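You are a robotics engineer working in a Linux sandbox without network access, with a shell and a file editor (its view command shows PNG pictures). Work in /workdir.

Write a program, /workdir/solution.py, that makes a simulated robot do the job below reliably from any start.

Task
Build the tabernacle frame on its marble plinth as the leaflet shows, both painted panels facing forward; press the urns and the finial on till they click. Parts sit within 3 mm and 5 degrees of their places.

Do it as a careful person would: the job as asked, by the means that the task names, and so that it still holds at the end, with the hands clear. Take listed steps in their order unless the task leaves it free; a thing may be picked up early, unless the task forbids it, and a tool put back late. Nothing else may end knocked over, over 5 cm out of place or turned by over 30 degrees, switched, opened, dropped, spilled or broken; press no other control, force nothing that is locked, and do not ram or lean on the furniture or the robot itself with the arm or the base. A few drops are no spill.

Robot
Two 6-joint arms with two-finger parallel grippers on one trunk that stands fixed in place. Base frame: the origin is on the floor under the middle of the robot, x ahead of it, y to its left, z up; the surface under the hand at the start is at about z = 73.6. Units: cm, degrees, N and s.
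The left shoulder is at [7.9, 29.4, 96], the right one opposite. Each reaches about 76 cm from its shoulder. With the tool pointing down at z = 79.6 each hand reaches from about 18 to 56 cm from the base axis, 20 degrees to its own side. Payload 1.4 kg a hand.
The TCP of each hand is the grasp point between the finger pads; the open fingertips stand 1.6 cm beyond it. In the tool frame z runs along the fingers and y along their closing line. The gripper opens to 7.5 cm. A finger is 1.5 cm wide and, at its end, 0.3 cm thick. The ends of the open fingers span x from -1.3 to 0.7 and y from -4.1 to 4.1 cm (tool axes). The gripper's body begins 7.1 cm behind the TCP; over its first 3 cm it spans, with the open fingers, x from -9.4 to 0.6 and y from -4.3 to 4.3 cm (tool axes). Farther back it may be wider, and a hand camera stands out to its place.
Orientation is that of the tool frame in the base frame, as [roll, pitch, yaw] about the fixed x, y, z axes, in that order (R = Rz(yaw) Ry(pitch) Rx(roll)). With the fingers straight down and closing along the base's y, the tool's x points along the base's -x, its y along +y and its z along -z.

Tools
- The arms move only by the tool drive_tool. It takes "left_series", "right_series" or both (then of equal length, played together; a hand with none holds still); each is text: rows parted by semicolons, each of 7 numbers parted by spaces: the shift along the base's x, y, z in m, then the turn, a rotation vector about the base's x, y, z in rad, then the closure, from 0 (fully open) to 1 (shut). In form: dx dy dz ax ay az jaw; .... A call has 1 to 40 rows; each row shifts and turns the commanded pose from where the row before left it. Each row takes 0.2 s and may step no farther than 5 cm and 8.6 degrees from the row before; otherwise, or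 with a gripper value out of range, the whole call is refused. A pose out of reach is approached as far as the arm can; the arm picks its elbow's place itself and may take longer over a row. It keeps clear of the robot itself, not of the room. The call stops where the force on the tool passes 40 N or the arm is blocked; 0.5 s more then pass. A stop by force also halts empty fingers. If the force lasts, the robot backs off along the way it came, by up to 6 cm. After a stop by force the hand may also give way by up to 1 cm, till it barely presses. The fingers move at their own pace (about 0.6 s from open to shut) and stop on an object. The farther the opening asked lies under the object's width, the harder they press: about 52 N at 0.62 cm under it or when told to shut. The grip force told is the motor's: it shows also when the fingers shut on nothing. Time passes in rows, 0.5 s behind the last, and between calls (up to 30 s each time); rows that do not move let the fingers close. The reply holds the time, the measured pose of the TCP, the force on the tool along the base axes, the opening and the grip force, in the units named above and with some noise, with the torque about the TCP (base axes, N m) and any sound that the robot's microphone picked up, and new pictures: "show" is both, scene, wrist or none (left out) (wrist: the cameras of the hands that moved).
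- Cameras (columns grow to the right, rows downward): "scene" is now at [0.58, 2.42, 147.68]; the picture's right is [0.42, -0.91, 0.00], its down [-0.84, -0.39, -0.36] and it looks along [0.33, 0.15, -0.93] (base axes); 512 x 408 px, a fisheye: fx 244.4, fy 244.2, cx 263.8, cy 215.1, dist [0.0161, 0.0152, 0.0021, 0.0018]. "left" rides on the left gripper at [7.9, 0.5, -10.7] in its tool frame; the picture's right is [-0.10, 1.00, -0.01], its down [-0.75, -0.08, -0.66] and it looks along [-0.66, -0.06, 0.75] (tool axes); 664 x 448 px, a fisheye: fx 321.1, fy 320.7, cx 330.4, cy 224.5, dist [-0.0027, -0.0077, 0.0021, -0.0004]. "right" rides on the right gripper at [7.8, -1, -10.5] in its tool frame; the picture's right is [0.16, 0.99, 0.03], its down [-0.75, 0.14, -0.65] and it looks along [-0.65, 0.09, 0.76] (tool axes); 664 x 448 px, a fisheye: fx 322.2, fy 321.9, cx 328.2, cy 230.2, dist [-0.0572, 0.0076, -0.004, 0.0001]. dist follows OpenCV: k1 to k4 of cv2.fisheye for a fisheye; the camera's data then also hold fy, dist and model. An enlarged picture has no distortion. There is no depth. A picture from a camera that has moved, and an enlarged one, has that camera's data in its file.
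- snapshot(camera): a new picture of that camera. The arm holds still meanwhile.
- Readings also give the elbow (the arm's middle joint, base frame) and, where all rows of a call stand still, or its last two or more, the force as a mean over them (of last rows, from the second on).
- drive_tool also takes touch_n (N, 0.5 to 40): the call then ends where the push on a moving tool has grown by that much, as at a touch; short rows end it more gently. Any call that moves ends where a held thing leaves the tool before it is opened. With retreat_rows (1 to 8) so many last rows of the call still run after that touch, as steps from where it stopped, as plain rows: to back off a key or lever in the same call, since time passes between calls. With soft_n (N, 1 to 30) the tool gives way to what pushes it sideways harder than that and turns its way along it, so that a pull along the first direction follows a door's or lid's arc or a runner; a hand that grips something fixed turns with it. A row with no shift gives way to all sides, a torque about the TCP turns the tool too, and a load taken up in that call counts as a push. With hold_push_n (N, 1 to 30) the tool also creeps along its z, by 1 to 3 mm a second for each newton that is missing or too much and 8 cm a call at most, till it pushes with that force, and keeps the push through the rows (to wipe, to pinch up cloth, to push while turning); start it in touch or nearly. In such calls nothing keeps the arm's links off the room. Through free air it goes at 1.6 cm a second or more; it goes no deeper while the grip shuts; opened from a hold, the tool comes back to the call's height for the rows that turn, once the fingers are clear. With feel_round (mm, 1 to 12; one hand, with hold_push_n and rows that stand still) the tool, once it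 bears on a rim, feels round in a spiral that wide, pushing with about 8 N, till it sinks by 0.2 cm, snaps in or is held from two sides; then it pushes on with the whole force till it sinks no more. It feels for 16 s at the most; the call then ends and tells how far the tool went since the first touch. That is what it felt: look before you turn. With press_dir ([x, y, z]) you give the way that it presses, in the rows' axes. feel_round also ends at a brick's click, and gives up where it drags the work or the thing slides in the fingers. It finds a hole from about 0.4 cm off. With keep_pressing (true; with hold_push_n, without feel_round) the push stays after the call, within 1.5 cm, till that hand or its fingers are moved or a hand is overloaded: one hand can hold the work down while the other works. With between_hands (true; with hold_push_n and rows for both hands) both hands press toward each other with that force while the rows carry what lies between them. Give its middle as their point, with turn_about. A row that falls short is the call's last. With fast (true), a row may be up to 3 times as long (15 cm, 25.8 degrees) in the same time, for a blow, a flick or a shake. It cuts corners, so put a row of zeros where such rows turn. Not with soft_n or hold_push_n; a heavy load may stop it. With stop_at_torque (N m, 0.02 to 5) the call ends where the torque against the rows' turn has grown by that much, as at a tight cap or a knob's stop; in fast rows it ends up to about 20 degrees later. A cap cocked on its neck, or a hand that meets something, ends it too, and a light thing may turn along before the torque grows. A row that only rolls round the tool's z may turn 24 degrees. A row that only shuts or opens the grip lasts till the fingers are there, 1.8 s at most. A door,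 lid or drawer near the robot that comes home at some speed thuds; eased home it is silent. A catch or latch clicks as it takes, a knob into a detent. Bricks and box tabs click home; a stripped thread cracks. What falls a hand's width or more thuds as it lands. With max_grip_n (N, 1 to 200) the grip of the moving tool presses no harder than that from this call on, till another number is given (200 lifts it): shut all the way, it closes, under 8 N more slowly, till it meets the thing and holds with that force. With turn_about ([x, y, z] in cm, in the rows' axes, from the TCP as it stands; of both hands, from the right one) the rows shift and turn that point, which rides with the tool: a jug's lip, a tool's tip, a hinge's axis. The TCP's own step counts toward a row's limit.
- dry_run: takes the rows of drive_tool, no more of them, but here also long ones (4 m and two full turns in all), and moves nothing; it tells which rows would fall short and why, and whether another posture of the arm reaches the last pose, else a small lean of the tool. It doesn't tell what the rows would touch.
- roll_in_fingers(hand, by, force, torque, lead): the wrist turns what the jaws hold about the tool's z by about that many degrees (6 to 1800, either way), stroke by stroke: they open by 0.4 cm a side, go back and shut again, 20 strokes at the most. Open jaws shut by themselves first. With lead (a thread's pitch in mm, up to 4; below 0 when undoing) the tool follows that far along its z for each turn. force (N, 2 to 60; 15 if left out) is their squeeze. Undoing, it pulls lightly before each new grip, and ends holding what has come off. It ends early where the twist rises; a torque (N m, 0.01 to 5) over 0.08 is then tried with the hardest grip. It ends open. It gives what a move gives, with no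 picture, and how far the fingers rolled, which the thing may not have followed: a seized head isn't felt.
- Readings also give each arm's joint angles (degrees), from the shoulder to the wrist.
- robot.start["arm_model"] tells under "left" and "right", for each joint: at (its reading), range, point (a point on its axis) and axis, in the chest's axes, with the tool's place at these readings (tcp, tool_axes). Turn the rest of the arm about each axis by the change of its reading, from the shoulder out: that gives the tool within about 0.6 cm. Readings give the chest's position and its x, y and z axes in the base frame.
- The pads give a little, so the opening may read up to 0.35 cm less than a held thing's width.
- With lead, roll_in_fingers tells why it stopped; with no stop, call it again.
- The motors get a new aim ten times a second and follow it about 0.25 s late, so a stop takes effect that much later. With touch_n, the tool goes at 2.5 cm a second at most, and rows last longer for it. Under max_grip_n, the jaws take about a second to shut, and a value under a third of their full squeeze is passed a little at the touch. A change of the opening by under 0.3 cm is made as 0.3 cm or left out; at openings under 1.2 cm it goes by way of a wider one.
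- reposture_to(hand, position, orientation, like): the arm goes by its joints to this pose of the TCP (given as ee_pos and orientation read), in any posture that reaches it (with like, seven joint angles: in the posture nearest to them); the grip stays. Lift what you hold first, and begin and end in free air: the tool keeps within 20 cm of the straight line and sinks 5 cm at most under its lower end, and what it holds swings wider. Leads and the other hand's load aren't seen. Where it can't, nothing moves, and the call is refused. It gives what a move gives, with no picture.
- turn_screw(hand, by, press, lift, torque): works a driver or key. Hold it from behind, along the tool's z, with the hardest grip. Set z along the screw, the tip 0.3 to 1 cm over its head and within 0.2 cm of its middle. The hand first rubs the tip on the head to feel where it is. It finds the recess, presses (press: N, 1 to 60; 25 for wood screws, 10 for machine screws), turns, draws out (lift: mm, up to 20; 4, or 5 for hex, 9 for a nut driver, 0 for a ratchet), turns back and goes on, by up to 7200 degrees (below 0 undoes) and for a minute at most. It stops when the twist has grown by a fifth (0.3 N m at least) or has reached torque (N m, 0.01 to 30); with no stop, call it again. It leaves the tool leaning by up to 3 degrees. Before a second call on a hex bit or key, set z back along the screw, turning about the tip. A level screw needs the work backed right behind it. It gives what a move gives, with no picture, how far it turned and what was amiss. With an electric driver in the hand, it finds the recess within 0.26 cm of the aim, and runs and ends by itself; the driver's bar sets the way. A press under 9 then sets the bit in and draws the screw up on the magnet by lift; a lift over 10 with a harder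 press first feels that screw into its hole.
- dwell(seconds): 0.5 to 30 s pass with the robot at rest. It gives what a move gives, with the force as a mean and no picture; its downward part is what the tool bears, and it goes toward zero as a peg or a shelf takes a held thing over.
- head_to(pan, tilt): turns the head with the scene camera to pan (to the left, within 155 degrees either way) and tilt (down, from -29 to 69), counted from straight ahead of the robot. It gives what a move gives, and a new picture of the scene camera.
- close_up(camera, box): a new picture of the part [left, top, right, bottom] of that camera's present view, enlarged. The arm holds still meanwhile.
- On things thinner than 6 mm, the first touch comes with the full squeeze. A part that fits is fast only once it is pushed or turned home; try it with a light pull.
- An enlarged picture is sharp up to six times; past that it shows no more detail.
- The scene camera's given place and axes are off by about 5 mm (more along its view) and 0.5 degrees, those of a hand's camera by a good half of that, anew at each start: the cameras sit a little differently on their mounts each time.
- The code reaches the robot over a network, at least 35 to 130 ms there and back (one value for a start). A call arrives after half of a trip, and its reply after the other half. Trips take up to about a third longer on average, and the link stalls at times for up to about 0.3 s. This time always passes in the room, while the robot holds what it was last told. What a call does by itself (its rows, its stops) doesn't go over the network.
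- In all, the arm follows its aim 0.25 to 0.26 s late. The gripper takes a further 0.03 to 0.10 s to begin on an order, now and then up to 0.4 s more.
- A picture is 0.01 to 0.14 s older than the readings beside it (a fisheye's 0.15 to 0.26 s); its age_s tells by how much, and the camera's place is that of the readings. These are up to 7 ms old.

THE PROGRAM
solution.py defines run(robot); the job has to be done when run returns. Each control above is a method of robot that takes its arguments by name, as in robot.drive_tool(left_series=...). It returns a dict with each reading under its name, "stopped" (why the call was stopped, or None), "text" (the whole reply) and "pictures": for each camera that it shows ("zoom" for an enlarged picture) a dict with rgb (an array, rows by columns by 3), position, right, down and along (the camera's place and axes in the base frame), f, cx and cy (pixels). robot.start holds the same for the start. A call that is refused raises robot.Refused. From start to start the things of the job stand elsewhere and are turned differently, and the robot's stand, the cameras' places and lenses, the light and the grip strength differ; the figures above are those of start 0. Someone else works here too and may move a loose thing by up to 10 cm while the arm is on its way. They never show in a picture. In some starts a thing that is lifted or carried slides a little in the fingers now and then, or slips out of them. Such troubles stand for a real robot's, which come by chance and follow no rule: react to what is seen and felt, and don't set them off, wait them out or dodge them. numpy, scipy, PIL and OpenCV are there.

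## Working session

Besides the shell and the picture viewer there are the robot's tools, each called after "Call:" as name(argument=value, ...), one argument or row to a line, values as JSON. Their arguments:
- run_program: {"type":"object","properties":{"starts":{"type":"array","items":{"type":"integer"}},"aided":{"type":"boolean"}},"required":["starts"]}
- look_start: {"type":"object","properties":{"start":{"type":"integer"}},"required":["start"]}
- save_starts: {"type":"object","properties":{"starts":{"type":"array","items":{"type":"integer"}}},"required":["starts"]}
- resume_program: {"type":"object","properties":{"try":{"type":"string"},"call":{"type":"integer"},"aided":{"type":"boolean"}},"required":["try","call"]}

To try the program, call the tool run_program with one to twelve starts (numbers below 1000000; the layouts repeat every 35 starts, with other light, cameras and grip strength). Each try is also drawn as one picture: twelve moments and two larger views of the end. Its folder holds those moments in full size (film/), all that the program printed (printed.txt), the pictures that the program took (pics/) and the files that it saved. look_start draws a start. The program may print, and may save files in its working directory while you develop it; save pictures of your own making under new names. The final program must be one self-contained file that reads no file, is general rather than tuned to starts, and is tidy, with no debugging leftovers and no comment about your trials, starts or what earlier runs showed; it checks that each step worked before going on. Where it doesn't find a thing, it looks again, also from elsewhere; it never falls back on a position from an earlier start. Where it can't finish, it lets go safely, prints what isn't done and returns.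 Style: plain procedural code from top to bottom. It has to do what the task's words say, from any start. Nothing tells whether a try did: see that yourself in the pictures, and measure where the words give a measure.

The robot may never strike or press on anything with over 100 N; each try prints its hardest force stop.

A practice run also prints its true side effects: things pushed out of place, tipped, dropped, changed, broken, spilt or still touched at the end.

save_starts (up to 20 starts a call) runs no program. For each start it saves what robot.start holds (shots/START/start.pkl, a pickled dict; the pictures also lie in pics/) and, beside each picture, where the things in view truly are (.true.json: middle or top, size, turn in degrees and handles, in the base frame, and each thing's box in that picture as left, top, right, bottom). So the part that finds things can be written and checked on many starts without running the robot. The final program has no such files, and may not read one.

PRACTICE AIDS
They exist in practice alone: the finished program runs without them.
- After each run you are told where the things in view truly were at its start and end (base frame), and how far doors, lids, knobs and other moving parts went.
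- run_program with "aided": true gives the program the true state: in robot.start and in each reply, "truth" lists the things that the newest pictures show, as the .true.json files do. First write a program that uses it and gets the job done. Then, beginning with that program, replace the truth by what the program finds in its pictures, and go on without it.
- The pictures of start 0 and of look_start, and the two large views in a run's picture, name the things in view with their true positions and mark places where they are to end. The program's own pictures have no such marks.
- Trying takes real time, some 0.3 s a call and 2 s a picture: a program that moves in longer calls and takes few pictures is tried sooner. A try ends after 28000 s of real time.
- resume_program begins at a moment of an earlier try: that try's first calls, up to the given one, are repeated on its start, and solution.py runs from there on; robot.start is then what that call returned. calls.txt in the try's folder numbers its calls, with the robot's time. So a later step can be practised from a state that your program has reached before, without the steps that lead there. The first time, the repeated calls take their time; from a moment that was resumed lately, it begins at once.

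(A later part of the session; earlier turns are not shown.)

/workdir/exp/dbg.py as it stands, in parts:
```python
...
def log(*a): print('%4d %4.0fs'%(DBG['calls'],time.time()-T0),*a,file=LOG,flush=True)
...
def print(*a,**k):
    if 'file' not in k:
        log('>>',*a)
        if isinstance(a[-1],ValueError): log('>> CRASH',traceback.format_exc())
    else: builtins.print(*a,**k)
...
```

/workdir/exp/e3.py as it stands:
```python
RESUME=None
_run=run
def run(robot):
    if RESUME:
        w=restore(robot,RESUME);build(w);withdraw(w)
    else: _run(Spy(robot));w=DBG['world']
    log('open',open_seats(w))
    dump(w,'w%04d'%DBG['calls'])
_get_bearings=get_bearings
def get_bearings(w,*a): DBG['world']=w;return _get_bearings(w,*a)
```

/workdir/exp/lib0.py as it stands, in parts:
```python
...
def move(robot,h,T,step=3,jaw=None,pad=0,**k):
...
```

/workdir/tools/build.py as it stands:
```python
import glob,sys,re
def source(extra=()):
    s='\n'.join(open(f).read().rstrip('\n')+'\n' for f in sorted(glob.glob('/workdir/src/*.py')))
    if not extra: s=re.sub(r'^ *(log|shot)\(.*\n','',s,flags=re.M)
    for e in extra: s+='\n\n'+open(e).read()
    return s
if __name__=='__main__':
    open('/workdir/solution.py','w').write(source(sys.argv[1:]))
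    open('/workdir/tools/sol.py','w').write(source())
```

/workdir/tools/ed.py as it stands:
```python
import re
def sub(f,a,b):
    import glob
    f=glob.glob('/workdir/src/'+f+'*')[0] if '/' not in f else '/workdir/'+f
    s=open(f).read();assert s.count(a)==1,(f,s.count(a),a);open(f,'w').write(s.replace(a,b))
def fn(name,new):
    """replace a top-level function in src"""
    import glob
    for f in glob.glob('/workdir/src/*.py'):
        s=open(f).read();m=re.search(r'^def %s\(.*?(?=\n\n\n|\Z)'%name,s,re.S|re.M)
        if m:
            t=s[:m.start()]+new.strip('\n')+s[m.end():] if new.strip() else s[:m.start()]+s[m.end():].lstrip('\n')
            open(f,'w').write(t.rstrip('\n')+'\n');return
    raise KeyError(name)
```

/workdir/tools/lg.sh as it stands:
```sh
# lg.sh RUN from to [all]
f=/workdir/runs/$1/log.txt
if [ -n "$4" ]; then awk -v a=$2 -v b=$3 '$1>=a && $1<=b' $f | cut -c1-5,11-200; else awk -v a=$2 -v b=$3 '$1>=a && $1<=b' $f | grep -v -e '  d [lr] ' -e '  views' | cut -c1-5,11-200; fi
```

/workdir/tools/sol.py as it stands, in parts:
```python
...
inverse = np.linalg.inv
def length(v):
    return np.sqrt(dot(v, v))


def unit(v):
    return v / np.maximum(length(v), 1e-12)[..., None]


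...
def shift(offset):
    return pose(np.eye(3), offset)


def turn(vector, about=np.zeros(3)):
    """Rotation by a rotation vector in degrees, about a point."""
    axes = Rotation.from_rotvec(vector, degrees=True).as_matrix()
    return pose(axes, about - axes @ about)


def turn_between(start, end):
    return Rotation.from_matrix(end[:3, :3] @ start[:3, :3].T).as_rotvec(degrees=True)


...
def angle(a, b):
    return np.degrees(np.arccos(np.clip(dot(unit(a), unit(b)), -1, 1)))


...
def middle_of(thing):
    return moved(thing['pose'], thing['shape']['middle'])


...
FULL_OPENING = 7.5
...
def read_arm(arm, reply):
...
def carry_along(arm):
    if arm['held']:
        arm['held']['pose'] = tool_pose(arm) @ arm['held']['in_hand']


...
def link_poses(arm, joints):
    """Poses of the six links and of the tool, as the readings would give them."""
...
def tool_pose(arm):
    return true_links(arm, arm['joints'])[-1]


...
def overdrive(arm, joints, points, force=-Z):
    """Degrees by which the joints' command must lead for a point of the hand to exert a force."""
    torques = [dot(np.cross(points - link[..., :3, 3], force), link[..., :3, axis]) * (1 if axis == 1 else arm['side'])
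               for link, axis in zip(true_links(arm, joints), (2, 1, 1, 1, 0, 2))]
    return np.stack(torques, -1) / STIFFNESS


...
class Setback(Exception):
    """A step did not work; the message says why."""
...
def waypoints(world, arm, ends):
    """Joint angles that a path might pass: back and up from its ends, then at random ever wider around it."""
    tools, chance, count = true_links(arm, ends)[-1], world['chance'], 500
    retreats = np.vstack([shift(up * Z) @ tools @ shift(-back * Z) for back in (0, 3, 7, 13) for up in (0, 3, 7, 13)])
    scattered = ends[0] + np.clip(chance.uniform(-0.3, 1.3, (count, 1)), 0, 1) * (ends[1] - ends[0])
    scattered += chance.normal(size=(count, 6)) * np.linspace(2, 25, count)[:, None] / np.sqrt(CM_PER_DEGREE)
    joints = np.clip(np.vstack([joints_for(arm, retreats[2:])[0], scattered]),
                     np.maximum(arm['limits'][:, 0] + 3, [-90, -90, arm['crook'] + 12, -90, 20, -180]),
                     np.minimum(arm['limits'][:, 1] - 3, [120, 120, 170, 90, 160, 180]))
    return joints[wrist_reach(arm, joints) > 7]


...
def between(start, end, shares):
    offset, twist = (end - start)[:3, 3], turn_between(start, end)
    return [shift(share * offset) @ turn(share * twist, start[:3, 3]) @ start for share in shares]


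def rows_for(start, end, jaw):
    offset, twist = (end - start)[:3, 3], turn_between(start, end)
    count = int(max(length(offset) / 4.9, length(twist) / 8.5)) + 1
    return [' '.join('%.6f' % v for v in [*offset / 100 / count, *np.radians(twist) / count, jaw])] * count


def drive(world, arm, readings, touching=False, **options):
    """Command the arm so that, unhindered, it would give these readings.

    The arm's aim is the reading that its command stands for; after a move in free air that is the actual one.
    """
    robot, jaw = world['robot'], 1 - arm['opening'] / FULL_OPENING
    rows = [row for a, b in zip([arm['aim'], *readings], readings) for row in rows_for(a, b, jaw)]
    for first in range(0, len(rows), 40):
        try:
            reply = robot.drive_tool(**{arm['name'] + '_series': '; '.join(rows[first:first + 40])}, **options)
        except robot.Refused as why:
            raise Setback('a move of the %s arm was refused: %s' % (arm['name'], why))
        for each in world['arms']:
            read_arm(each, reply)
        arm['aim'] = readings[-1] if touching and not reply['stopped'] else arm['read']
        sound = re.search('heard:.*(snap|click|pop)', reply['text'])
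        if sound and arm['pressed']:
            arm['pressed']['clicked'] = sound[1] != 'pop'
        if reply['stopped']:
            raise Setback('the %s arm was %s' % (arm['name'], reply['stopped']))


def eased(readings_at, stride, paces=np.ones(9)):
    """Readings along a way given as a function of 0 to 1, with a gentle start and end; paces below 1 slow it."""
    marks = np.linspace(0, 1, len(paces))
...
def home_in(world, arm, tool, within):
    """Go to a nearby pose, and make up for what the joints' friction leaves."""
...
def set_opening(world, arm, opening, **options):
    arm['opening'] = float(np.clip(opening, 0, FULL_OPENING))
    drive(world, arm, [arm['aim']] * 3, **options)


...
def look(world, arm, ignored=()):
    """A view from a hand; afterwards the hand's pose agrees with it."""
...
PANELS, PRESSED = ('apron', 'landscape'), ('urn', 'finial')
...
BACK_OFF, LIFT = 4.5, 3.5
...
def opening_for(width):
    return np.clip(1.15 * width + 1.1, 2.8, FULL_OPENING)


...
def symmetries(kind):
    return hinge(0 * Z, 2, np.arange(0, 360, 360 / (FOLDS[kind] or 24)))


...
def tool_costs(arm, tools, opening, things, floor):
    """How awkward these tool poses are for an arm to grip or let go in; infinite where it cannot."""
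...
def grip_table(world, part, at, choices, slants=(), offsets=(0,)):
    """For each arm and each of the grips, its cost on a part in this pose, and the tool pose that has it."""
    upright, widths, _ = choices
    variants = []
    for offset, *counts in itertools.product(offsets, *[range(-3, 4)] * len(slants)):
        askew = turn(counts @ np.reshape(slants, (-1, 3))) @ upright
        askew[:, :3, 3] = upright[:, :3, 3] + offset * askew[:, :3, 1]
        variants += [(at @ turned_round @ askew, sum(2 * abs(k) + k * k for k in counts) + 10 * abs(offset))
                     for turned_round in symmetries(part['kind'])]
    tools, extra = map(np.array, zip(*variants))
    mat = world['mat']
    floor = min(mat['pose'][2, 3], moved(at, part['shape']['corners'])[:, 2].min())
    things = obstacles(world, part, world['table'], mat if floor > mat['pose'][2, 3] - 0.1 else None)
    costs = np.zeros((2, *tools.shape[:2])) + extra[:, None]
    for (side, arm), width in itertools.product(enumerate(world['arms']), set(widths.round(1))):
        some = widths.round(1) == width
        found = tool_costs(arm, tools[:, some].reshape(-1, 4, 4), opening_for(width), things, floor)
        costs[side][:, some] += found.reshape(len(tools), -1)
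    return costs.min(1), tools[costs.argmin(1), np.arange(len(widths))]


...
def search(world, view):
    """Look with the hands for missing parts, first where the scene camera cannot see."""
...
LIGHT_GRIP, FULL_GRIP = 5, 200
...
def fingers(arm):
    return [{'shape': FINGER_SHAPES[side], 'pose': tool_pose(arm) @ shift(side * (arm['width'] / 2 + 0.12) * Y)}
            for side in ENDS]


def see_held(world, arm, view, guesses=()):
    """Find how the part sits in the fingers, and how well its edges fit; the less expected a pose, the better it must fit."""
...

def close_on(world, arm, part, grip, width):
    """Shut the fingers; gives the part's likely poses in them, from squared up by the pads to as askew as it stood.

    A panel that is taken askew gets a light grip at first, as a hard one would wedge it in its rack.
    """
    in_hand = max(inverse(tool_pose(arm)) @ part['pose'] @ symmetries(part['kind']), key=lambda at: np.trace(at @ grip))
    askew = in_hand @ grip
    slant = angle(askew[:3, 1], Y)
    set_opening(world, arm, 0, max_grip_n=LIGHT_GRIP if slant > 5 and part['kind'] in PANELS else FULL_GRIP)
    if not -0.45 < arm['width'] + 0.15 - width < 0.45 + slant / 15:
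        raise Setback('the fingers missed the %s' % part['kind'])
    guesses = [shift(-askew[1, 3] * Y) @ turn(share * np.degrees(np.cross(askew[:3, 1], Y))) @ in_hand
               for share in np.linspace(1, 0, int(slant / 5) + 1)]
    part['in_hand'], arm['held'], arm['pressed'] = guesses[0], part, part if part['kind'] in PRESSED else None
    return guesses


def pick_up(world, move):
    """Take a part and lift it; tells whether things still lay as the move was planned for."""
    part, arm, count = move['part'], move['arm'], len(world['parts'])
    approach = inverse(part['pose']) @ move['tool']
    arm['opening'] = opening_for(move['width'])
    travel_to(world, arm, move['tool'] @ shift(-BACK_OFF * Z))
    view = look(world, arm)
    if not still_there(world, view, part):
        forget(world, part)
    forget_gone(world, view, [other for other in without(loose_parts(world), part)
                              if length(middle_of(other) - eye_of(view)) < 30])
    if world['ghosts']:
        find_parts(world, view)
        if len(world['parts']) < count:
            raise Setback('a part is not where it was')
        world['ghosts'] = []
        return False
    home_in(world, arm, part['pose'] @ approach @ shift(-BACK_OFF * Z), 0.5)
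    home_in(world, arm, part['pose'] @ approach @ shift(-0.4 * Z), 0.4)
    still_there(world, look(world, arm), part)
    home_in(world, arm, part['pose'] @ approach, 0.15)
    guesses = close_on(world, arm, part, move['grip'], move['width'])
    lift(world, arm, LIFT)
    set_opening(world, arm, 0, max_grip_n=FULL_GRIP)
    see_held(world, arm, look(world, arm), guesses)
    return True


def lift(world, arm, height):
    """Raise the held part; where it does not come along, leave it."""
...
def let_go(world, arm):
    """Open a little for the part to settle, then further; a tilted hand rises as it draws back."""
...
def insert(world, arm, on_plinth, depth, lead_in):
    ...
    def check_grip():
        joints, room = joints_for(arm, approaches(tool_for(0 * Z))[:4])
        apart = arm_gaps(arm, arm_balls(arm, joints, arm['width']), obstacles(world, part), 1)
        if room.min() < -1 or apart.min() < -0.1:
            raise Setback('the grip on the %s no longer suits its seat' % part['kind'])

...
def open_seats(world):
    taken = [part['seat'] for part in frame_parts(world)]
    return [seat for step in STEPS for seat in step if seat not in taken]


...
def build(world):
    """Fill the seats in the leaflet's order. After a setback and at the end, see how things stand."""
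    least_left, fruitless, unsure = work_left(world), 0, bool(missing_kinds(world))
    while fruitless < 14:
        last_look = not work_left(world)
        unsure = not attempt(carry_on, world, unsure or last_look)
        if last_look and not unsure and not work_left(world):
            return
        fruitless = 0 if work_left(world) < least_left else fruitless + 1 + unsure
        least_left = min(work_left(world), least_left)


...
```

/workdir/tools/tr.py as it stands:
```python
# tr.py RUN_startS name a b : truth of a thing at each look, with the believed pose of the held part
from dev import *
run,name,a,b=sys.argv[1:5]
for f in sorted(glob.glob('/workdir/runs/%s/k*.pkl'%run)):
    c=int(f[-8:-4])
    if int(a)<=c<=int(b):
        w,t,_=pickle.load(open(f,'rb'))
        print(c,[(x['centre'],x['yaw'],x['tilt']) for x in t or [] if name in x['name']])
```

```bash
cd /workdir/tools && cat > e.py <<'EOF'
from ed import *
sub('80','''        found = tool_costs(arm, tools[:, some].reshape(-1, 4, 4), opening_for(width), things, floor)
        costs[side][:, some] += found.reshape(len(tools), -1)
''','''        batches = np.array_split(tools[:, some].reshape(-1, 4, 4), len(tools) * some.sum() // 4000 + 1)
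        found = [tool_costs(arm, batch, opening_for(width), things, floor) for batch in batches]
        costs[side][:, some] += np.concatenate(found).reshape(len(tools), -1)
''')
fn('close_on','''
def draw_up(world, arm):
    """Pull upward with a slowly growing force till the hand has risen; a plain lift would also pull inward."""
    joints, start = arm['joints'], tool_pose(arm)[:3, 3]
    lead = overdrive(arm, joints, start, Z + 0.15 * unit(start - arm['foot']))
    for newtons in np.arange(1.5, 8, 0.5):
        drive(world, arm, link_poses(arm, joints + np.outer(newtons - np.array([0.3, 0.15, 0, 0]), lead))[-1], True)
        log('    draw', newtons, tool_pose(arm)[:3, 3] - start, arm['width'])
        if tool_pose(arm)[2, 3] - start[2] > 1.7:
            break


def close_on(world, arm, part, grip, width):
    """Shut the fingers; gives the part's likely poses in them, from squared up by the pads to as askew as it stood.

    A panel that is taken askew is drawn from its rack under a light grip, as a hard one would wedge it there.
    """
    in_hand = max(inverse(tool_pose(arm)) @ part['pose'] @ symmetries(part['kind']), key=lambda at: np.trace(at @ grip))
    askew = in_hand @ grip
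    slant = angle(askew[:3, 1], Y)
    gently = slant > 2.5 and part['kind'] in PANELS
    set_opening(world, arm, 0, max_grip_n=LIGHT_GRIP if gently else FULL_GRIP)
    if not -0.45 < arm['width'] + 0.15 - width < 0.45 + slant / 12:
        raise Setback('the fingers missed the %s' % part['kind'])
    guesses = [shift(-askew[1, 3] * Y) @ turn(share * np.degrees(np.cross(askew[:3, 1], Y))) @ in_hand
               for share in np.linspace(1, 0, int(slant / 5) + 1)]
    part['in_hand'], arm['held'], arm['pressed'] = guesses[0], part, part if part['kind'] in PRESSED else None
    carry_along(arm)
    if gently:
        draw_up(world, arm)
    return guesses
''')
sub('85','''    guesses = close_on(world, arm, part, move['grip'], move['width'])
    lift(world, arm, LIFT)
    set_opening(world, arm, 0, max_grip_n=FULL_GRIP)
    see_held(world, arm, look(world, arm), guesses)
    return True
''','''    take(world, arm, part, move['grip'], move['width'])
    return True


def take(world, arm, part, grip, width):
    """Grip a part and lift it, and see that it has come along and how it sits in the fingers."""
    stood, height, racked = part['pose'], middle_of(part)[2], part['kind'] in PANELS
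    guesses = close_on(world, arm, part, grip, width)
    lift(world, arm, height + LIFT - middle_of(part)[2])
    set_opening(world, arm, 0, max_grip_n=FULL_GRIP)
    view = look(world, arm)
    see_held(world, arm, view, guesses + [inverse(tool_pose(arm)) @ stood] * racked)
    if racked and middle_of(part)[2] < height + 1.7:
        home_in(world, arm, shift((height - middle_of(part)[2]) * Z) @ tool_pose(arm), 0.4)
        let_go(world, arm)
        raise Setback('the %s did not come along' % part['kind'])
''')
sub('65','''        arm['aim'] = readings[-1] if touching and not reply['stopped'] else arm['read']
''','''        held_up = not touching and first + 40 >= len(rows) and length((arm['read'] - readings[-1])[:3, 3]) > 4.5
        arm['aim'] = readings[-1] if (touching or held_up) and not reply['stopped'] else arm['read']
''')
sub('65','''        if reply['stopped']:
            raise Setback('the %s arm was %s' % (arm['name'], reply['stopped']))
''','''        if reply['stopped'] or held_up:
            raise Setback('the %s arm was %s' % (arm['name'], reply['stopped'] or 'held up'))
''')
EOF
python e.py; cd ..; cat runs/03[1-5]_start*/log.txt | grep ' F [0-9]' | python -c "
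import sys,re,numpy as np
for l in sys.stdin:
    m=re.search(r'miss \[([^\]]*)\]',l)
    if m and np.linalg.norm([float(x) for x in m[1].split()])>3.3: print(l[:140].rstrip())
"; cd tools; bash lg.sh 035_start61 218 230 all | cut -c1-150;  bash lg.sh 035_start61 259 262 all | cut -c1-150; bash lg.sh 035_start61 297 313 all | cut -c1-150; python tr.py 035_start61 'column base' 218 313
```

```text
 675 2252s       d l F 69 [-15.79 -36.25  20.85] miss [ 9.16 -2.94  7.93] 17.5 [ 5. -1.  1.] [ 26.  45.  21.  85.  51. -69.]
 521  866s       d l F 50 [ -5.77 -17.85  20.29] miss [2.03 3.05 1.42] 16.5 [-4.  1. -3.] [16. 19. 76. 68. 98. 20.]
 201  393s       d r F 81 [-13.3   45.92   7.55] miss [  8.14 -25.95  15.  ] 91.5 [4. 2. 2.] [ 22.  46.  32.  88.  92. -46.]
 490  824s       d r F 34 [ 15.9  -19.82  17.67] miss [-8.01 12.77  1.91] 9.4 [-2. -1. -2.] [ 40.  58.  21.  65.  49. -36.]
 500  929s       d l F 43 [  0.9  -30.1   20.78] miss [  3.94  24.72 -15.26] 7.6 [ 1.  1. -2.] [-36.  41.  83.  64.  70.  62.]
 639 1127s       d l F 57 [-15.63 -28.75  20.42] miss [6.47 1.6  6.37] 11.0 [2. 0. 1.] [  2.  40.  33.  87.  49. -71.]
 347  616s       d r F 29 [-22.03  16.09   0.03] miss [11.22 -3.98  0.88] 24.7 [17. -5. -8.] [ 24.  41.  77.  47.  85. 101.]
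 350  634s       d r F 15 [-11.12   4.02  -1.31] miss [-9.56  4.29  2.73] 22.0 [-2. -2.  0.] [39. 44. 76. 72. 60. 82.]
 351  637s       d r F 14 [ 9.56 -4.29 -2.73] miss [-3.02  1.85  2.17] 9.0 [-3.  3.  5.] [32. 42. 79. 65. 65. 92.]
 353  643s       d r F 21 [-13.89   7.86   6.67] miss [-9.96  4.44  1.95] 13.8 [ 2.  2. -1.] [ 50.  27.  93.  57.  81. 112.]
 149  289s       d l F 59 [  5.01 -17.58   5.38] miss [-3.75 20.89 -1.1 ] 132.0 [ 0. -0. -0.] [-17.   9. 134.  19. 132.  55.]
 218    look left [  6.  14. 118.  21.  90.  -4.] m0.90 d0.07 a0.05
 219     seen [0.58 0.2  0.23 0.4 ] [ 0.01 -0.06  0.01] [-0.08  0.09  0.  ] 1 1
 219  dump base
 220        d l F 23 [-16.17  -2.6   49.73] miss [-0.05 -0.22 -0.  ] 0.4 [ 1.  2. -1.] [ 18. -35.  75.  50.  92.  -0.] 
 220  == base 30 right True w0.8 tilt 30 30
 222        d r F 47 [ 32.98   7.17 -52.23] miss [-0.02 -0.19 -0.14] 0.9 [-1. -0. -1.] [ 1. 70. 39. 64. 60. 93.] 
 223    look right [ 1. 70. 39. 64. 60. 93.] m0.93 d1.38 a0.70
 224        d r F 5 [1.39 0.49 0.58] miss [ 0.02 -0.1   0.32] 0.3 [-7. -1.  1.] [ 1. 78. 22. 72. 59. 94.] 
 225        d r F 8 [ 0.06  2.24 -3.8 ] miss [0.   0.03 0.35] 0.2 [-7. -0.  1.] [ 3. 79. 28. 64. 59. 97.] 
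 226    look right [ 3. 79. 28. 64. 59. 97.] m0.91 d1.66 a0.89
 227        d r F 4 [ 0.43  0.48 -0.69] miss [-0.05  0.08 -0.11] 0.2 [-6. -0.  1.] [ 4. 82. 24. 65. 59. 97.] 
 228        d r F 3 [0. 0. 0.] miss [0.29 0.   0.52] 0.7 [-5. -1.  2.] [ 4. 84. 19. 67. 58. 97.] 
 228  >> Setback: the fingers missed the base
 229        d r F 4 [-0.  0. -0.] miss [0. 0. 0.] 0.0 [-2. -0.  1.] [ 4. 84. 19. 67. 58. 97.] 
 230        d r F 4 [-0.  0. -0.] miss [0. 0. 0.] 0.0 [-2. -1.  1.] [ 4. 84. 19. 67. 58. 97.] 
 259    look right [-4. 53. 45. 72. 61. 78.] m0.91 d0.76 a0.60
 259    find ['base'] [('base', 0.79, 0)] missing []
 259  dump base
 259  == base 46 right True w0.8 tilt 50 50
 261        d r F 49 [  2.76   4.6  -12.36] miss [ 0.19 -0.4  -0.03] 1.0 [ 4. -1.  1.] [  2.  71.  36.  62.  39. -74.] 
 262    look right [  2.  71.  36.  62.  39. -74.] m0.70 d1.41 a0.56
 262  >> Setback: the right arm cannot reach that far
 297    find [] [] missing []
 297  dump base
 297  == base 59 right True w0.8 tilt 32 30
 299        d r F 43 [ 33.25   8.39 -51.86] miss [-0.   -0.33  0.4 ] 0.7 [-15.   1.   0.] [ 2. 66. 46. 55. 58. 84.] 
 300    look right [ 2. 67. 45. 55. 58. 84.] m0.74 d0.54 a0.60
 301        d r F 5 [ 0.52  0.67 -0.61] miss [-0.13  0.15  0.11] 0.1 [-0. -0.  1.] [ 3. 68. 44. 54. 58. 85.] 
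 302        d r F 8 [ 0.51  2.06 -3.5 ] miss [ 0.02 -0.09  0.22] 0.4 [-7. -1.  1.] [ 5. 73. 41. 51. 58. 87.] 
 303    look right [ 5. 73. 41. 51. 58. 87.] m0.95 d0.18 a0.48
 304        d r F 4 [ 0.28  0.37 -0.44] miss [ 0.05 -0.11  0.46] 0.5 [-9. -1.  3.] [ 5. 74. 39. 51. 58. 87.] 
 305        d r F 4 [-0.05  0.11 -0.46] miss [0.23 0.12 0.46] 0.5 [-5. -1.  3.] [ 5. 75. 38. 51. 58. 87.] 
 306        d r F 4 [-0.23 -0.12 -0.46] miss [0.18 0.15 0.41] 1.1 [ 7. -1.  3.] [ 5. 74. 39. 50. 58. 87.] 
 307        d r F 3 [0. 0. 0.] miss [-0.13  0.04 -0.16] 0.4 [-3. -1.  4.] [ 5. 75. 39. 50. 58. 87.] 
 308        d r F 7 [-0.05  0.    3.49] miss [-0.65 -0.08 -2.31] 2.1 [-2. -0. -2.] [ 5. 73. 39. 54. 59. 87.] 
 309        d r F 6 [0.65 0.08 2.31] miss [0.1  0.01 0.25] 0.7 [ 9.  1. -1.] [ 5. 72. 36. 56. 58. 87.] 
 310        d r F 3 [0. 0. 0.] miss [-0.01  0.   -0.02] 0.1 [ 4. -0. -0.] [ 5. 72. 36. 56. 58. 87.] 
 311    look right [ 5. 72. 36. 56. 58. 87.] m0.95 d0.24 a0.64
 311    views [array([ 0.84, 30.94])] [0.13 0.27 0.37 0.67 0.59] 5
 311    held base m0.84 [-0.   -0.01 -0.14] [5.21 0.52 2.94] w 0.61
 312        d r F 4 [-0.  0.  0.] miss [ 0.    0.01 -0.  ] 0.1 [-2. -0. -1.] [ 5. 72. 36. 56. 58. 87.] 
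 312  >> Setback: the grip on the base no longer suits its seat
 313        d r F 4 [-0.  0.  0.] miss [ 0. -0.  0.] 0.0 [ 1.  0. -0.] [ 5. 72. 36. 56. 58. 87.] 
218 [([45.3, 26.2, 82.3], -87.0, 0), ([60.0, -13.8, 76.4], -7.0, 0)]
223 [([45.3, 26.2, 82.3], -87.0, 0), ([60.0, -13.8, 76.4], -7.0, 0)]
226 [([45.3, 26.2, 82.3], -87.0, 0), ([60.0, -13.8, 76.4], -7.0, 0)]
247 [([45.3, 26.2, 82.3], -87.0, 0), ([60.1, -12.8, 76.4], 12.0, 0)]
259 [([45.3, 26.2, 82.3], -87.0, 0), ([60.1, -12.8, 76.4], 12.0, 0)]
262 [([45.3, 26.2, 82.3], -87.0, 0), ([60.1, -12.8, 76.4], 12.0, 0)]
275 [([45.3, 26.2, 82.3], -87.0, 0), ([60.1, -12.8, 76.4], 12.0, 0)]
287 [([45.3, 26.2, 82.3], -87.0, 0), ([60.1, -12.8, 76.4], 12.0, 0)]
300 [([45.3, 26.2, 82.3], -87.0, 0), ([60.1, -12.8, 76.4], 12.0, 0)]
303 [([45.3, 26.2, 82.3], -87.0, 0), ([60.1, -12.8, 76.4], 12.0, 0)]
311 [([45.3, 26.2, 82.3], -87.0, 0), ([60.9, -12.7, 80.0], 9.0, 3)]
```

```bash
cd /workdir; grep -h 'out of reach' runs/03[1-5]_start*/log.txt | cut -c1-230 | head -20; cd tools; for x in 035_start52 034_start64 034_start68 033_start27; do grep -B12 'no longer suits' ../runs/$x/log.txt | grep -e held -e '>>' -e look | tail -4 | cut -c1-130; done
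```

```text
 675 2252s    ! None ['left hand out of reach, approached as far as the arm can: row 17 (row 17: joint 4 at its end (1 is at the shoulder); short by 1.0 cm and 3.0 degrees)']
 520  864s    ! None ['left hand out of reach, approached as far as the arm can: row 30 (row 30: joint 4 at its end (1 is at the shoulder); short by 0.9 cm and 2.0 degrees)']
 200  393s    ! None ['right hand out of reach, approached as far as the arm can: row 16 (row 16: joint 4 at its end (1 is at the shoulder); short by 0.4 cm and 1.0 degrees)']
 490  824s    ! None ["right hand out of reach, approached as far as the arm can: row 18 (row 18: the arm can't take that pose from this posture; short by 0.8 cm and 2.0 degrees)"]
 348  623s    ! None ["left hand out of reach, approached as far as the arm can: row 40 (row 40: the arm can't take that pose from this posture; short by 1.7 cm and 5.0 degrees)"]
 639 1127s    ! None ['left hand out of reach, approached as far as the arm can: row 6 (row 6: joint 4 at its end (1 is at the shoulder); short by 1.1 cm and 3.0 degrees)']
 219  371s   look left [ 22.  66.  52.  61.  97. -88.] m0.92 d0.09 a0.04
 226  376s   look left [ 22.  64.  51.  65.  96. -88.] m0.92 d0.06 a0.05
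 226  376s   held base m0.90 [-0.03  0.01 -0.14] [ 0.25 -0.05  0.05] w 2.92
 227  378s >> Setback: the grip on the base no longer suits its seat
 235  391s   held base m0.90 [ 0.04 -0.   -0.21] [-0.21 -0.21 -0.04] w 2.86
 237  398s   look left [ 42.  25. 105.  57.  96. -41.] m0.89 d0.27 a0.18
 237  398s   held base m0.95 [ 0.07  0.01 -0.12] [0.06 0.79 0.01] w 2.86
 238  400s >> Setback: the grip on the base no longer suits its seat
 489  819s   held frieze m0.93 [-0.04 -0.02 -0.04] [0.24 0.16 0.22] w 3.66
 491  825s   look right [ 40.  57.  23.  64.  49. -36.] m0.76 d0.30 a0.55
 492  825s   held frieze m0.97 [ 0.  0. -0.] [0. 0. 0.] w 3.66
 493  827s >> Setback: the grip on the frieze no longer suits its seat
 224  981s   look left [60. 62. 60. 38. 86. 91.] m0.81 d0.04 a0.09
 231  991s   look left [60. 60. 57. 44. 87. 92.] m0.77 d0.03 a0.07
 232  992s   held base m0.90 [-0.05 -0.03 -0.13] [-0.52 -0.53 -0.21] w 2.81
 233  994s >> Setback: the grip on the base no longer suits its seat
```

```bash
cd /workdir/tools && cat > e.py <<'EOF'
from ed import *
fn('rows_for','''
def short_steps(start, end):
    """The way between two readings, in steps that one row may take."""
    count = int(max(length((end - start)[:3, 3]) / 4.9, length(turn_between(start, end)) / 8.5)) + 1
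    poses = between(start, end, np.linspace(0, 1, count + 1))
    return list(zip(poses, poses[1:]))


def series(steps, opening):
    rows = [[*(b - a)[:3, 3] / 100, *np.radians(turn_between(a, b)), 1 - opening / FULL_OPENING] for a, b in steps]
    return '; '.join(' '.join('%.6f' % value for value in row) for row in rows)
''')
fn('drive','''
def drive(world, arm, readings, touching=False, **options):
    """Command the arm so that, unhindered, it would give these readings.

    The arm's aim is the reading that its command stands for; after a move in free air that is the actual one.
    """
    robot = world['robot']
    steps = [step for a, b in zip([arm['aim'], *readings], readings) for step in short_steps(a, b)]
    for some in (steps[first:first + 40] for first in range(0, len(steps), 40)):
        try:
            reply = robot.drive_tool(**{arm['name'] + '_series': series(some, arm['opening'])}, **options)
        except robot.Refused as why:
            raise Setback('a move of the %s arm was refused: %s' % (arm['name'], why))
        for each in world['arms']:
            read_arm(each, reply)
        sound = re.search('heard:.*(snap|click|pop)', reply['text'])
        if sound and arm['pressed']:
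            arm['pressed']['clicked'] = sound[1] != 'pop'
        end, cut_short = some[-1][1], reply['stopped'] or 'out of reach' in reply['text']
        astray = not touching and length((end - arm['read'])[:3, 3]) > (2 if cut_short else 4.5)
        arm['aim'] = end if (touching or astray) and not cut_short else arm['read']
        if reply['stopped'] or astray:
            raise Setback('the %s arm was %s' % (arm['name'], reply['stopped'] or 'held up'))
''')
sub('65',"[-90, -90, arm['crook'] + 12, -90, 20, -180]","[-90, -90, arm['crook'] + 25, -90, 20, -180]")
sub('65',"[120, 120, 170, 90, 160, 180]","[120, 120, 170, 81, 160, 180]")
sub('85',"apart.min() < -0.1:","apart.min() < -0.3:")
sub('90',"while fruitless < 14:","while fruitless < 22:")
sub('exp/e3.py',"_get_bearings=get_bearings","""STOP=None
_work_left=work_left
def carry_on(w,unsure,_c=carry_on):
    if STOP and open_seats(w)[0][0]==STOP: raise Stop()
    _c(w,unsure)
class Stop(Exception): pass
def build(w,_b=build):
    try: _b(w)
    except Stop: pass
_get_bearings=get_bearings""")
EOF
python e.py; cd ..; sed -i "s/^STOP=None/STOP='pedestal'/" exp/e3.py; python tools/build.py exp/dbg.py exp/e3.py; python - <<'EOF'
import pickle
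s=pickle.load(open('/workdir/shots/0/start.pkl','rb'));print(s['arm_model']['left']['range'])
EOF
```

```text
[[-148.0, 173.0], [-88.0, 118.0], [0.0, 0.0], [2.0, 175.0], [-88.0, 88.0], [2.0, 178.0], [-118.0, 118.0]]
```

Call:
run_program(
  starts=[38,41,50,55,58,66,48,20],
  aided=true,
)

```text
start 38: the program ran to its end; ended at 236 s after 98 calls; force stops 0; side effects: none; picture: runs/040_start38/film.png
truly, at the start (base frame, cm): marble plinth middle [48.9, -3.2, 76.4], turned 67.0 degrees; blue pedestal middle [34.5, -9.4, 77.3], turned 120.0 degrees; column base middle [60.6, -15.7, 76.1], turned -152.0 degrees; red column middle [53.9, -25.8, 80.5], turned 53.0 degrees; column capital middle [51.2, -19.7, 75.7], turned 94.0 degrees; blue pedestal middle [34.2, -21.1, 77.3], turned -168.0 degrees; column base middle [38.7, -21.7, 76.1], turned -82.0 degrees; red column middle [57.6, -30.9, 80.5], turned 50.0 degrees; column capital middle [36.6, -35.0, 75.7], turned 173.0 degrees; blue apron panel middle [61.4, 0.9, 76.6], turned 93.0 degrees; gilt sill middle [36.9, 34.2, 75.5], turned 98.0 degrees; landscape panel middle [63.0, -29.7, 81.2], turned 136.0 degrees; blue frieze middle [44.6, 28.3, 76.9], turned 105.0 degrees; gilt cornice middle [51.6, 28.4, 75.7], turned -72.0 degrees; gilt pediment middle [63.6, 27.4, 77.0], turned 67.0 degrees; gilt urn middle [36.1, -1.9, 76.0], turned -79.0 degrees
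truly, at the end (base frame, cm): marble plinth middle [48.9, -3.2, 76.4], turned 67.0 degrees; blue pedestal middle [34.5, -9.4, 77.3], turned 120.0 degrees; column base middle [60.6, -15.7, 76.1], turned -152.0 degrees; red column middle [53.9, -25.8, 80.5], turned 53.0 degrees; column capital middle [51.2, -19.7, 75.7], turned 94.0 degrees; blue pedestal middle [34.2, -21.1, 77.3], turned -168.0 degrees; column base middle [38.7, -21.7, 76.1], turned -82.0 degrees; red column middle [57.6, -30.9, 80.5], turned 50.0 degrees; column capital middle [36.6, -35.0, 75.7], turned 173.0 degrees; blue apron panel middle [48.9, -3.1, 77.9], turned -113.0 degrees; gilt sill middle [36.9, 34.2, 75.5], turned 98.0 degrees; landscape panel middle [63.0, -29.7, 81.2], turned 136.0 degrees; blue frieze middle [44.6, 28.3, 76.9], turned 105.0 degrees; gilt cornice middle [51.6, 28.4, 75.7], turned -72.0 degrees; gilt pediment middle [63.6, 27.4, 77.0], turned 67.0 degrees; gilt urn middle [36.1, -1.9, 76.0], turned -79.0 degrees

start 41: the program ran to its end; ended at 225 s after 95 calls; force stops 0; side effects: none; picture: runs/040_start41/film.png
truly, at the start (base frame, cm): marble plinth middle [44.6, 10.3, 76.7], turned 132.0 degrees; blue pedestal middle [57.0, 2.3, 77.5], turned -100.0 degrees; column base middle [44.4, -24.7, 76.3], turned 178.0 degrees; red column middle [53.5, -12.4, 80.7], turned 75.0 degrees; column capital middle [35.3, -6.1, 75.9], turned -16.0 degrees; blue pedestal middle [61.4, -6.8, 77.5], turned 21.0 degrees; column base middle [39.6, -34.6, 76.3], turned 3.0 degrees; red column middle [54.2, -21.7, 80.7], turned -101.0 degrees; column capital middle [37.6, -10.2, 75.9], turned -63.0 degrees; blue apron panel middle [61.8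, 14.3, 76.8], turned 91.0 degrees; gilt sill middle [36.8, 40.9, 75.7], turned 95.0 degrees; landscape panel middle [65.0, -15.1, 81.4], turned 27.0 degrees; blue frieze middle [45.4, 40.8, 77.1], turned 90.0 degrees; gilt cornice middle [54.6, 42.0, 76.0], turned 89.0 degrees; gilt pediment middle [63.7, 52.7, 77.3], turned -93.0 degrees; gilt urn middle [34.2, -1.2, 76.3], turned -78.0 degrees
truly, at the end (base frame, cm): marble plinth middle [44.6, 10.3, 76.7], turned 132.0 degrees; blue pedestal middle [57.0, 2.3, 77.5], turned -100.0 degrees; column base middle [44.4, -24.7, 76.3], turned 178.0 degrees; red column middle [53.5, -12.4, 80.7], turned 75.0 degrees; column capital middle [35.3, -6.1, 75.9], turned -16.0 degrees; blue pedestal middle [61.4, -6.8, 77.5], turned 21.0 degrees; column base middle [39.6, -34.6, 76.3], turned 3.0 degrees; red column middle [54.2, -21.7, 80.7], turned -101.0 degrees; column capital middle [37.6, -10.2, 75.9], turned -63.0 degrees; blue apron panel middle [44.6, 10.3, 78.2], turned -48.0 degrees; gilt sill middle [36.8, 40.9, 75.7], turned 95.0 degrees; landscape panel middle [65.0, -15.1, 81.4], turned 27.0 degrees; blue frieze middle [45.4, 40.8, 77.1], turned 90.0 degrees; gilt cornice middle [54.6, 42.0, 76.0], turned 89.0 degrees; gilt pediment middle [63.7, 52.7, 77.3], turned -93.0 degrees; gilt urn middle [34.2, -1.2, 76.3], turned -78.0 degrees

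start 50: the program ran to its end; ended at 293 s after 129 calls; force stops 0; side effects: none; picture: runs/040_start50/film.png
truly, at the start (base frame, cm): marble plinth middle [43.2, 15.2, 76.3], turned -31.0 degrees; blue pedestal middle [39.8, -12.2, 77.1], turned -176.0 degrees; column base middle [60.6, -3.2, 75.9], turned -53.0 degrees; red column middle [56.3, -14.5, 80.3], turned 113.0 degrees; column capital middle [62.2, -31.3, 75.5], turned -178.0 degrees; blue pedestal middle [48.6, 1.9, 77.1], turned -66.0 degrees; column base middle [41.3, -0.7, 75.9], turned -46.0 degrees; red column middle [54.3, -23.1, 80.3], turned 119.0 degrees; column capital middle [34.7, -34.0, 75.5], turned 138.0 degrees; blue apron panel middle [63.3, 9.6, 76.4], turned 90.0 degrees; gilt sill middle [58.7, 34.7, 75.3], turned 108.0 degrees; landscape panel middle [63.0, -22.6, 80.9], turned 156.0 degrees; blue frieze middle [49.2, 34.7, 76.7], turned 100.0 degrees; gilt cornice middle [38.4, 46.9, 75.6], turned -73.0 degrees; gilt pediment middle [70.6, 38.1, 76.9], turned -151.0 degrees; gilt urn middle [35.8, -17.3, 75.9], turned -13.0 degrees
truly, at the end (base frame, cm): marble plinth middle [43.2, 15.2, 76.3], turned -31.0 degrees; blue pedestal middle [39.8, -12.2, 77.1], turned -176.0 degrees; column base middle [60.6, -3.2, 75.9], turned -53.0 degrees; red column middle [56.3, -14.5, 80.3], turned 113.0 degrees; column capital middle [62.2, -31.3, 75.5], turned -178.0 degrees; blue pedestal middle [48.6, 1.9, 77.1], turned -66.0 degrees; column base middle [41.3, -0.7, 75.9], turned -46.0 degrees; red column middle [54.3, -23.1, 80.3], turned 119.0 degrees; column capital middle [34.7, -34.0, 75.5], turned 138.0 degrees; blue apron panel middle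 [43.1, 15.2, 77.7], turned -32.0 degrees; gilt sill middle [58.7, 34.7, 75.3], turned 108.0 degrees; landscape panel middle [63.0, -22.6, 80.9], turned 156.0 degrees; blue frieze middle [49.2, 34.7, 76.7], turned 100.0 degrees; gilt cornice middle [38.4, 46.9, 75.6], turned -73.0 degrees; gilt pediment middle [70.6, 38.1, 76.9], turned -151.0 degrees; gilt urn middle [35.8, -17.3, 75.9], turned -13.0 degrees

start 55: the program ran to its end; ended at 370 s after 164 calls; force stops 0; side effects: none; picture: runs/040_start55/film.png
truly, at the start (base frame, cm): marble plinth middle [45.4, 15.0, 75.6], turned -2.0 degrees; blue pedestal middle [55.6, -33.3, 76.5], turned 71.0 degrees; column base middle [32.5, 1.7, 75.0], turned -11.0 degrees; red column middle [52.3, -13.5, 79.6], turned -124.0 degrees; blue pedestal middle [44.5, -33.0, 76.5], turned 21.0 degrees; column base middle [32.7, -35.0, 75.3], turned 15.0 degrees; red column middle [52.1, -19.7, 79.6], turned 139.0 degrees; column capital middle [37.4, -11.7, 74.9], turned 93.0 degrees; blue apron panel middle [61.7, 10.4, 75.8], turned 87.0 degrees; gilt sill middle [36.9, 41.1, 74.7], turned -104.0 degrees; landscape panel middle [61.8, -20.2, 80.2], turned -144.0 degrees; blue frieze middle [50.8, 36.4, 76.0], turned 81.0 degrees; gilt cornice middle [59.8, 42.7, 75.0], turned -89.0 degrees; gilt pediment middle [71.1, 37.0, 76.2], turned -6.0 degrees; gilt urn middle [28.4, -21.4, 74.4], turned 158.0 degrees; gilt urn middle [57.9, -9.1, 75.2], turned -24.0 degrees
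truly, at the end (base frame, cm): marble plinth middle [45.4, 15.0, 75.6], turned -2.0 degrees; blue pedestal middle [55.6, -33.3, 76.5], turned 71.0 degrees; column base middle [32.5, 1.7, 75.0], turned -11.0 degrees; red column middle [52.3, -13.5, 79.6], turned -124.0 degrees; column capital middle [69.2, -20.0, 74.9], turned -54.0 degrees; blue pedestal middle [44.5, -33.0, 76.5], turned 21.0 degrees; column base middle [32.7, -35.0, 75.3], turned 15.0 degrees; red column middle [52.1, -19.7, 79.6], turned 139.0 degrees; column capital middle [37.4, -11.7, 74.9], turned 93.0 degrees; blue apron panel middle [45.4, 15.0, 77.1], turned -2.0 degrees; gilt sill middle [36.9, 41.1, 74.7], turned -104.0 degrees; landscape panel middle [61.8, -20.2, 80.2], turned -144.0 degrees; blue frieze middle [50.8, 36.4, 76.0], turned 81.0 degrees; gilt cornice middle [59.8, 42.7, 75.0], turned -89.0 degrees; gilt pediment middle [71.1, 37.0, 76.2], turned -6.0 degrees; gilt urn middle [28.4, -21.4, 74.4], turned 158.0 degrees

start 58: the program ran to its end; ended at 295 s after 127 calls; force stops 0; side effects: none; picture: runs/040_start58/film.png
truly, at the start (base frame, cm): marble plinth middle [54.4, 8.0, 76.2], turned -89.0 degrees; blue pedestal middle [50.8, -39.3, 77.1], turned 105.0 degrees; column base middle [43.6, -39.8, 75.9], turned 180.0 degrees; red column middle [58.5, -18.7, 80.3], turned -100.0 degrees; column capital middle [70.2, -34.9, 75.5], turned -133.0 degrees; column base middle [46.1, -1.2, 75.9], turned 169.0 degrees; red column middle [59.7, -26.0, 80.3], turned -95.0 degrees; column capital middle [39.6, 1.6, 75.5], turned 146.0 degrees; blue apron panel middle [66.0, 8.6, 76.4], turned 95.0 degrees; gilt sill middle [57.4, 34.9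, 75.3], turned 80.0 degrees; landscape panel middle [69.4, -22.5, 80.9], turned -49.0 degrees; blue frieze middle [47.5, 33.2, 76.6], turned -106.0 degrees; gilt cornice middle [39.5, 34.1, 75.6], turned 85.0 degrees; gilt pediment middle [43.4, 13.4, 76.8], turned 153.0 degrees; gilt urn middle [66.2, -1.9, 75.8], turned -139.0 degrees; gilt urn middle [47.2, -11.1, 75.8], turned -8.0 degrees
truly, at the end (base frame, cm): marble plinth middle [54.4, 8.0, 76.2], turned -89.0 degrees; blue pedestal middle [50.8, -39.3, 77.1], turned 105.0 degrees; column base middle [43.6, -39.8, 75.9], turned 180.0 degrees; red column middle [58.5, -18.7, 80.3], turned -100.0 degrees; column capital middle [70.2, -34.9, 75.5], turned -133.0 degrees; column base middle [46.1, -1.2, 75.9], turned 169.0 degrees; red column middle [59.7, -26.0, 80.3], turned -95.0 degrees; column capital middle [39.6, 1.6, 75.5], turned 146.0 degrees; blue apron panel middle [54.4, 8.0, 77.7], turned -89.0 degrees; gilt sill middle [57.4, 34.9, 75.3], turned 80.0 degrees; landscape panel middle [69.4, -22.5, 80.9], turned -49.0 degrees; blue frieze middle [49.0, 27.8, 76.6], turned -105.0 degrees; gilt cornice middle [39.5, 34.1, 75.6], turned 85.0 degrees; gilt pediment middle [43.4, 13.4, 76.8], turned 153.0 degrees; gilt urn middle [66.2, -1.9, 75.8], turned -139.0 degrees; gilt urn middle [47.2, -11.1, 75.8], turned -8.0 degrees

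start 66: the program ran to its end; ended at 296 s after 127 calls; force stops 0; side effects: none; picture: runs/040_start66/film.png
truly, at the start (base frame, cm): marble plinth middle [47.2, 3.5, 76.3], turned -103.0 degrees; blue pedestal middle [34.9, -7.5, 77.2], turned -112.0 degrees; red column middle [49.6, -21.3, 80.5], turned -151.0 degrees; column capital middle [41.1, -13.8, 75.5], turned -5.0 degrees; blue pedestal middle [35.9, -35.2, 77.2], turned 70.0 degrees; column base middle [31.1, 6.6, 76.0], turned 172.0 degrees; red column middle [48.0, -28.7, 80.5], turned 76.0 degrees; column capital middle [49.1, -10.7, 75.5], turned -80.0 degrees; blue apron panel middle [59.4, 4.0, 76.5], turned 87.0 degrees; gilt sill middle [35.7, 38.0, 75.3], turned -81.0 degrees; landscape panel middle [58.2, -28.5, 81.2], turned 87.0 degrees; blue frieze middle [45.4, 33.6, 76.8], turned 92.0 degrees; gilt cornice middle [54.6, 32.8, 75.6], turned 74.0 degrees; gilt urn middle [24.6, -10.3, 75.0], turned 121.0 degrees; gilt urn middle [51.9, -36.6, 75.9], turned -121.0 degrees; red finial middle [25.9, -20.7, 74.8], turned 134.0 degrees
truly, at the end (base frame, cm): marble plinth middle [47.2, 3.5, 76.3], turned -103.0 degrees; blue pedestal middle [34.9, -7.5, 77.2], turned -112.0 degrees; red column middle [49.6, -21.3, 80.5], turned -151.0 degrees; column capital middle [41.1, -13.8, 75.5], turned -5.0 degrees; blue pedestal middle [35.9, -35.2, 77.2], turned 70.0 degrees; column base middle [31.1, 6.6, 76.0], turned 172.0 degrees; red column middle [48.0, -28.7, 80.5], turned 76.0 degrees; column capital middle [49.1, -10.7, 75.5], turned -80.0 degrees; blue apron panel middle [47.2, 3.5, 77.9], turned -103.0 degrees; gilt sill middle [35.7, 38.0, 75.3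], turned -81.0 degrees; landscape panel middle [58.2, -28.5, 81.2], turned 87.0 degrees; blue frieze middle [45.4, 33.6, 76.8], turned 92.0 degrees; gilt cornice middle [54.6, 32.8, 75.6], turned 74.0 degrees; gilt pediment middle [68.0, 29.9, 77.0], turned 20.0 degrees; gilt urn middle [24.6, -10.3, 75.0], turned 121.0 degrees; gilt urn middle [51.9, -36.6, 75.9], turned -121.0 degrees

start 48: the program ran to its end; ended at 269 s after 103 calls; force stops 0; side effects: none; picture: runs/040_start48/film.png
truly, at the start (base frame, cm): marble plinth middle [43.1, 8.9, 77.1], turned 2.0 degrees; blue pedestal middle [35.9, -8.9, 77.9], turned -98.0 degrees; column base middle [71.3, -15.6, 76.7], turned 70.0 degrees; red column middle [55.8, -16.4, 81.1], turned 102.0 degrees; column capital middle [53.0, 20.0, 76.3], turned 13.0 degrees; blue pedestal middle [49.0, -40.1, 77.9], turned 68.0 degrees; column base middle [37.5, -4.1, 76.7], turned 10.0 degrees; red column middle [56.9, -25.0, 81.1], turned 118.0 degrees; column capital middle [49.0, -7.4, 76.3], turned -127.0 degrees; blue apron panel middle [60.8, 7.5, 77.2], turned 94.0 degrees; gilt sill middle [50.8, 34.8, 76.1], turned -88.0 degrees; landscape panel middle [64.7, -21.8, 81.8], turned 1.0 degrees; blue frieze middle [42.9, 34.5, 77.5], turned 89.0 degrees; gilt cornice middle [35.4, 26.4, 76.4], turned -89.0 degrees; gilt pediment middle [62.4, 40.0, 77.7], turned 49.0 degrees; gilt urn middle [58.6, -2.9, 76.6], turned -45.0 degrees
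truly, at the end (base frame, cm): marble plinth middle [43.1, 8.9, 77.1], turned 2.0 degrees; blue pedestal middle [35.9, -8.9, 77.9], turned -98.0 degrees; column base middle [71.3, -15.6, 76.7], turned 70.0 degrees; red column middle [55.8, -16.4, 81.1], turned 102.0 degrees; column capital middle [53.0, 20.0, 76.3], turned 13.0 degrees; blue pedestal middle [49.0, -40.1, 77.9], turned 68.0 degrees; column base middle [37.5, -4.1, 76.7], turned 10.0 degrees; red column middle [56.9, -25.0, 81.1], turned 118.0 degrees; column capital middle [49.0, -7.4, 76.3], turned -127.0 degrees; blue apron panel middle [43.1, 8.9, 78.6], turned -178.0 degrees; gilt sill middle [50.8, 34.8, 76.1], turned -88.0 degrees; landscape panel middle [64.7, -21.8, 81.8], turned 1.0 degrees; blue frieze middle [42.9, 34.5, 77.5], turned 89.0 degrees; gilt cornice middle [35.4, 26.4, 76.4], turned -89.0 degrees; gilt pediment middle [62.4, 40.0, 77.7], turned 49.0 degrees; gilt urn middle [58.6, -2.9, 76.6], turned -45.0 degrees

start 20: the program ran to its end; ended at 294 s after 125 calls; force stops 0; side effects: none; picture: runs/040_start20/film.png
truly, at the start (base frame, cm): marble plinth middle [45.4, 15.0, 75.6], turned -2.0 degrees; blue pedestal middle [55.6, -33.3, 76.5], turned 71.0 degrees; column base middle [32.5, 1.7, 75.0], turned -11.0 degrees; red column middle [52.3, -13.5, 79.6], turned -124.0 degrees; column capital middle [69.2, -20.0, 74.9], turned -54.0 degrees; blue pedestal middle [44.5, -33.0, 76.5], turned 21.0 degrees; column base middle [32.7, -35.0, 75.3], turned 15.0 degrees; red column middle [52.1, -19.7, 79.6], turned 139.0 degrees; column capital middle [37.4, -11.7, 74.9], turned 93.0 degrees; blue apron panel middle [61.7, 10.4, 75.8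], turned 87.0 degrees; gilt sill middle [36.9, 41.1, 74.7], turned -104.0 degrees; landscape panel middle [61.8, -20.2, 80.2], turned -144.0 degrees; blue frieze middle [50.8, 36.4, 76.0], turned 81.0 degrees; gilt cornice middle [59.8, 42.7, 75.0], turned -89.0 degrees; gilt pediment middle [71.1, 37.0, 76.2], turned -6.0 degrees; gilt urn middle [28.4, -21.4, 74.4], turned 158.0 degrees
truly, at the end (base frame, cm): marble plinth middle [45.4, 15.0, 75.6], turned -2.0 degrees; blue pedestal middle [55.6, -33.3, 76.5], turned 71.0 degrees; column base middle [32.5, 1.7, 75.0], turned -11.0 degrees; red column middle [52.3, -13.5, 79.6], turned -124.0 degrees; column capital middle [69.2, -20.0, 74.9], turned -54.0 degrees; blue pedestal middle [44.5, -33.0, 76.5], turned 21.0 degrees; column base middle [32.7, -35.0, 75.3], turned 15.0 degrees; red column middle [52.1, -19.7, 79.6], turned 139.0 degrees; column capital middle [37.4, -11.7, 74.9], turned 93.0 degrees; blue apron panel middle [45.4, 14.9, 77.1], turned -3.0 degrees; gilt sill middle [36.9, 41.1, 74.7], turned -104.0 degrees; landscape panel middle [61.8, -20.2, 80.2], turned -144.0 degrees; blue frieze middle [50.8, 36.4, 76.0], turned 81.0 degrees; gilt cornice middle [59.8, 42.7, 75.0], turned -89.0 degrees; gilt pediment middle [71.1, 37.0, 76.2], turned -6.0 degrees; gilt urn middle [28.4, -21.4, 74.4], turned 158.0 degrees
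```

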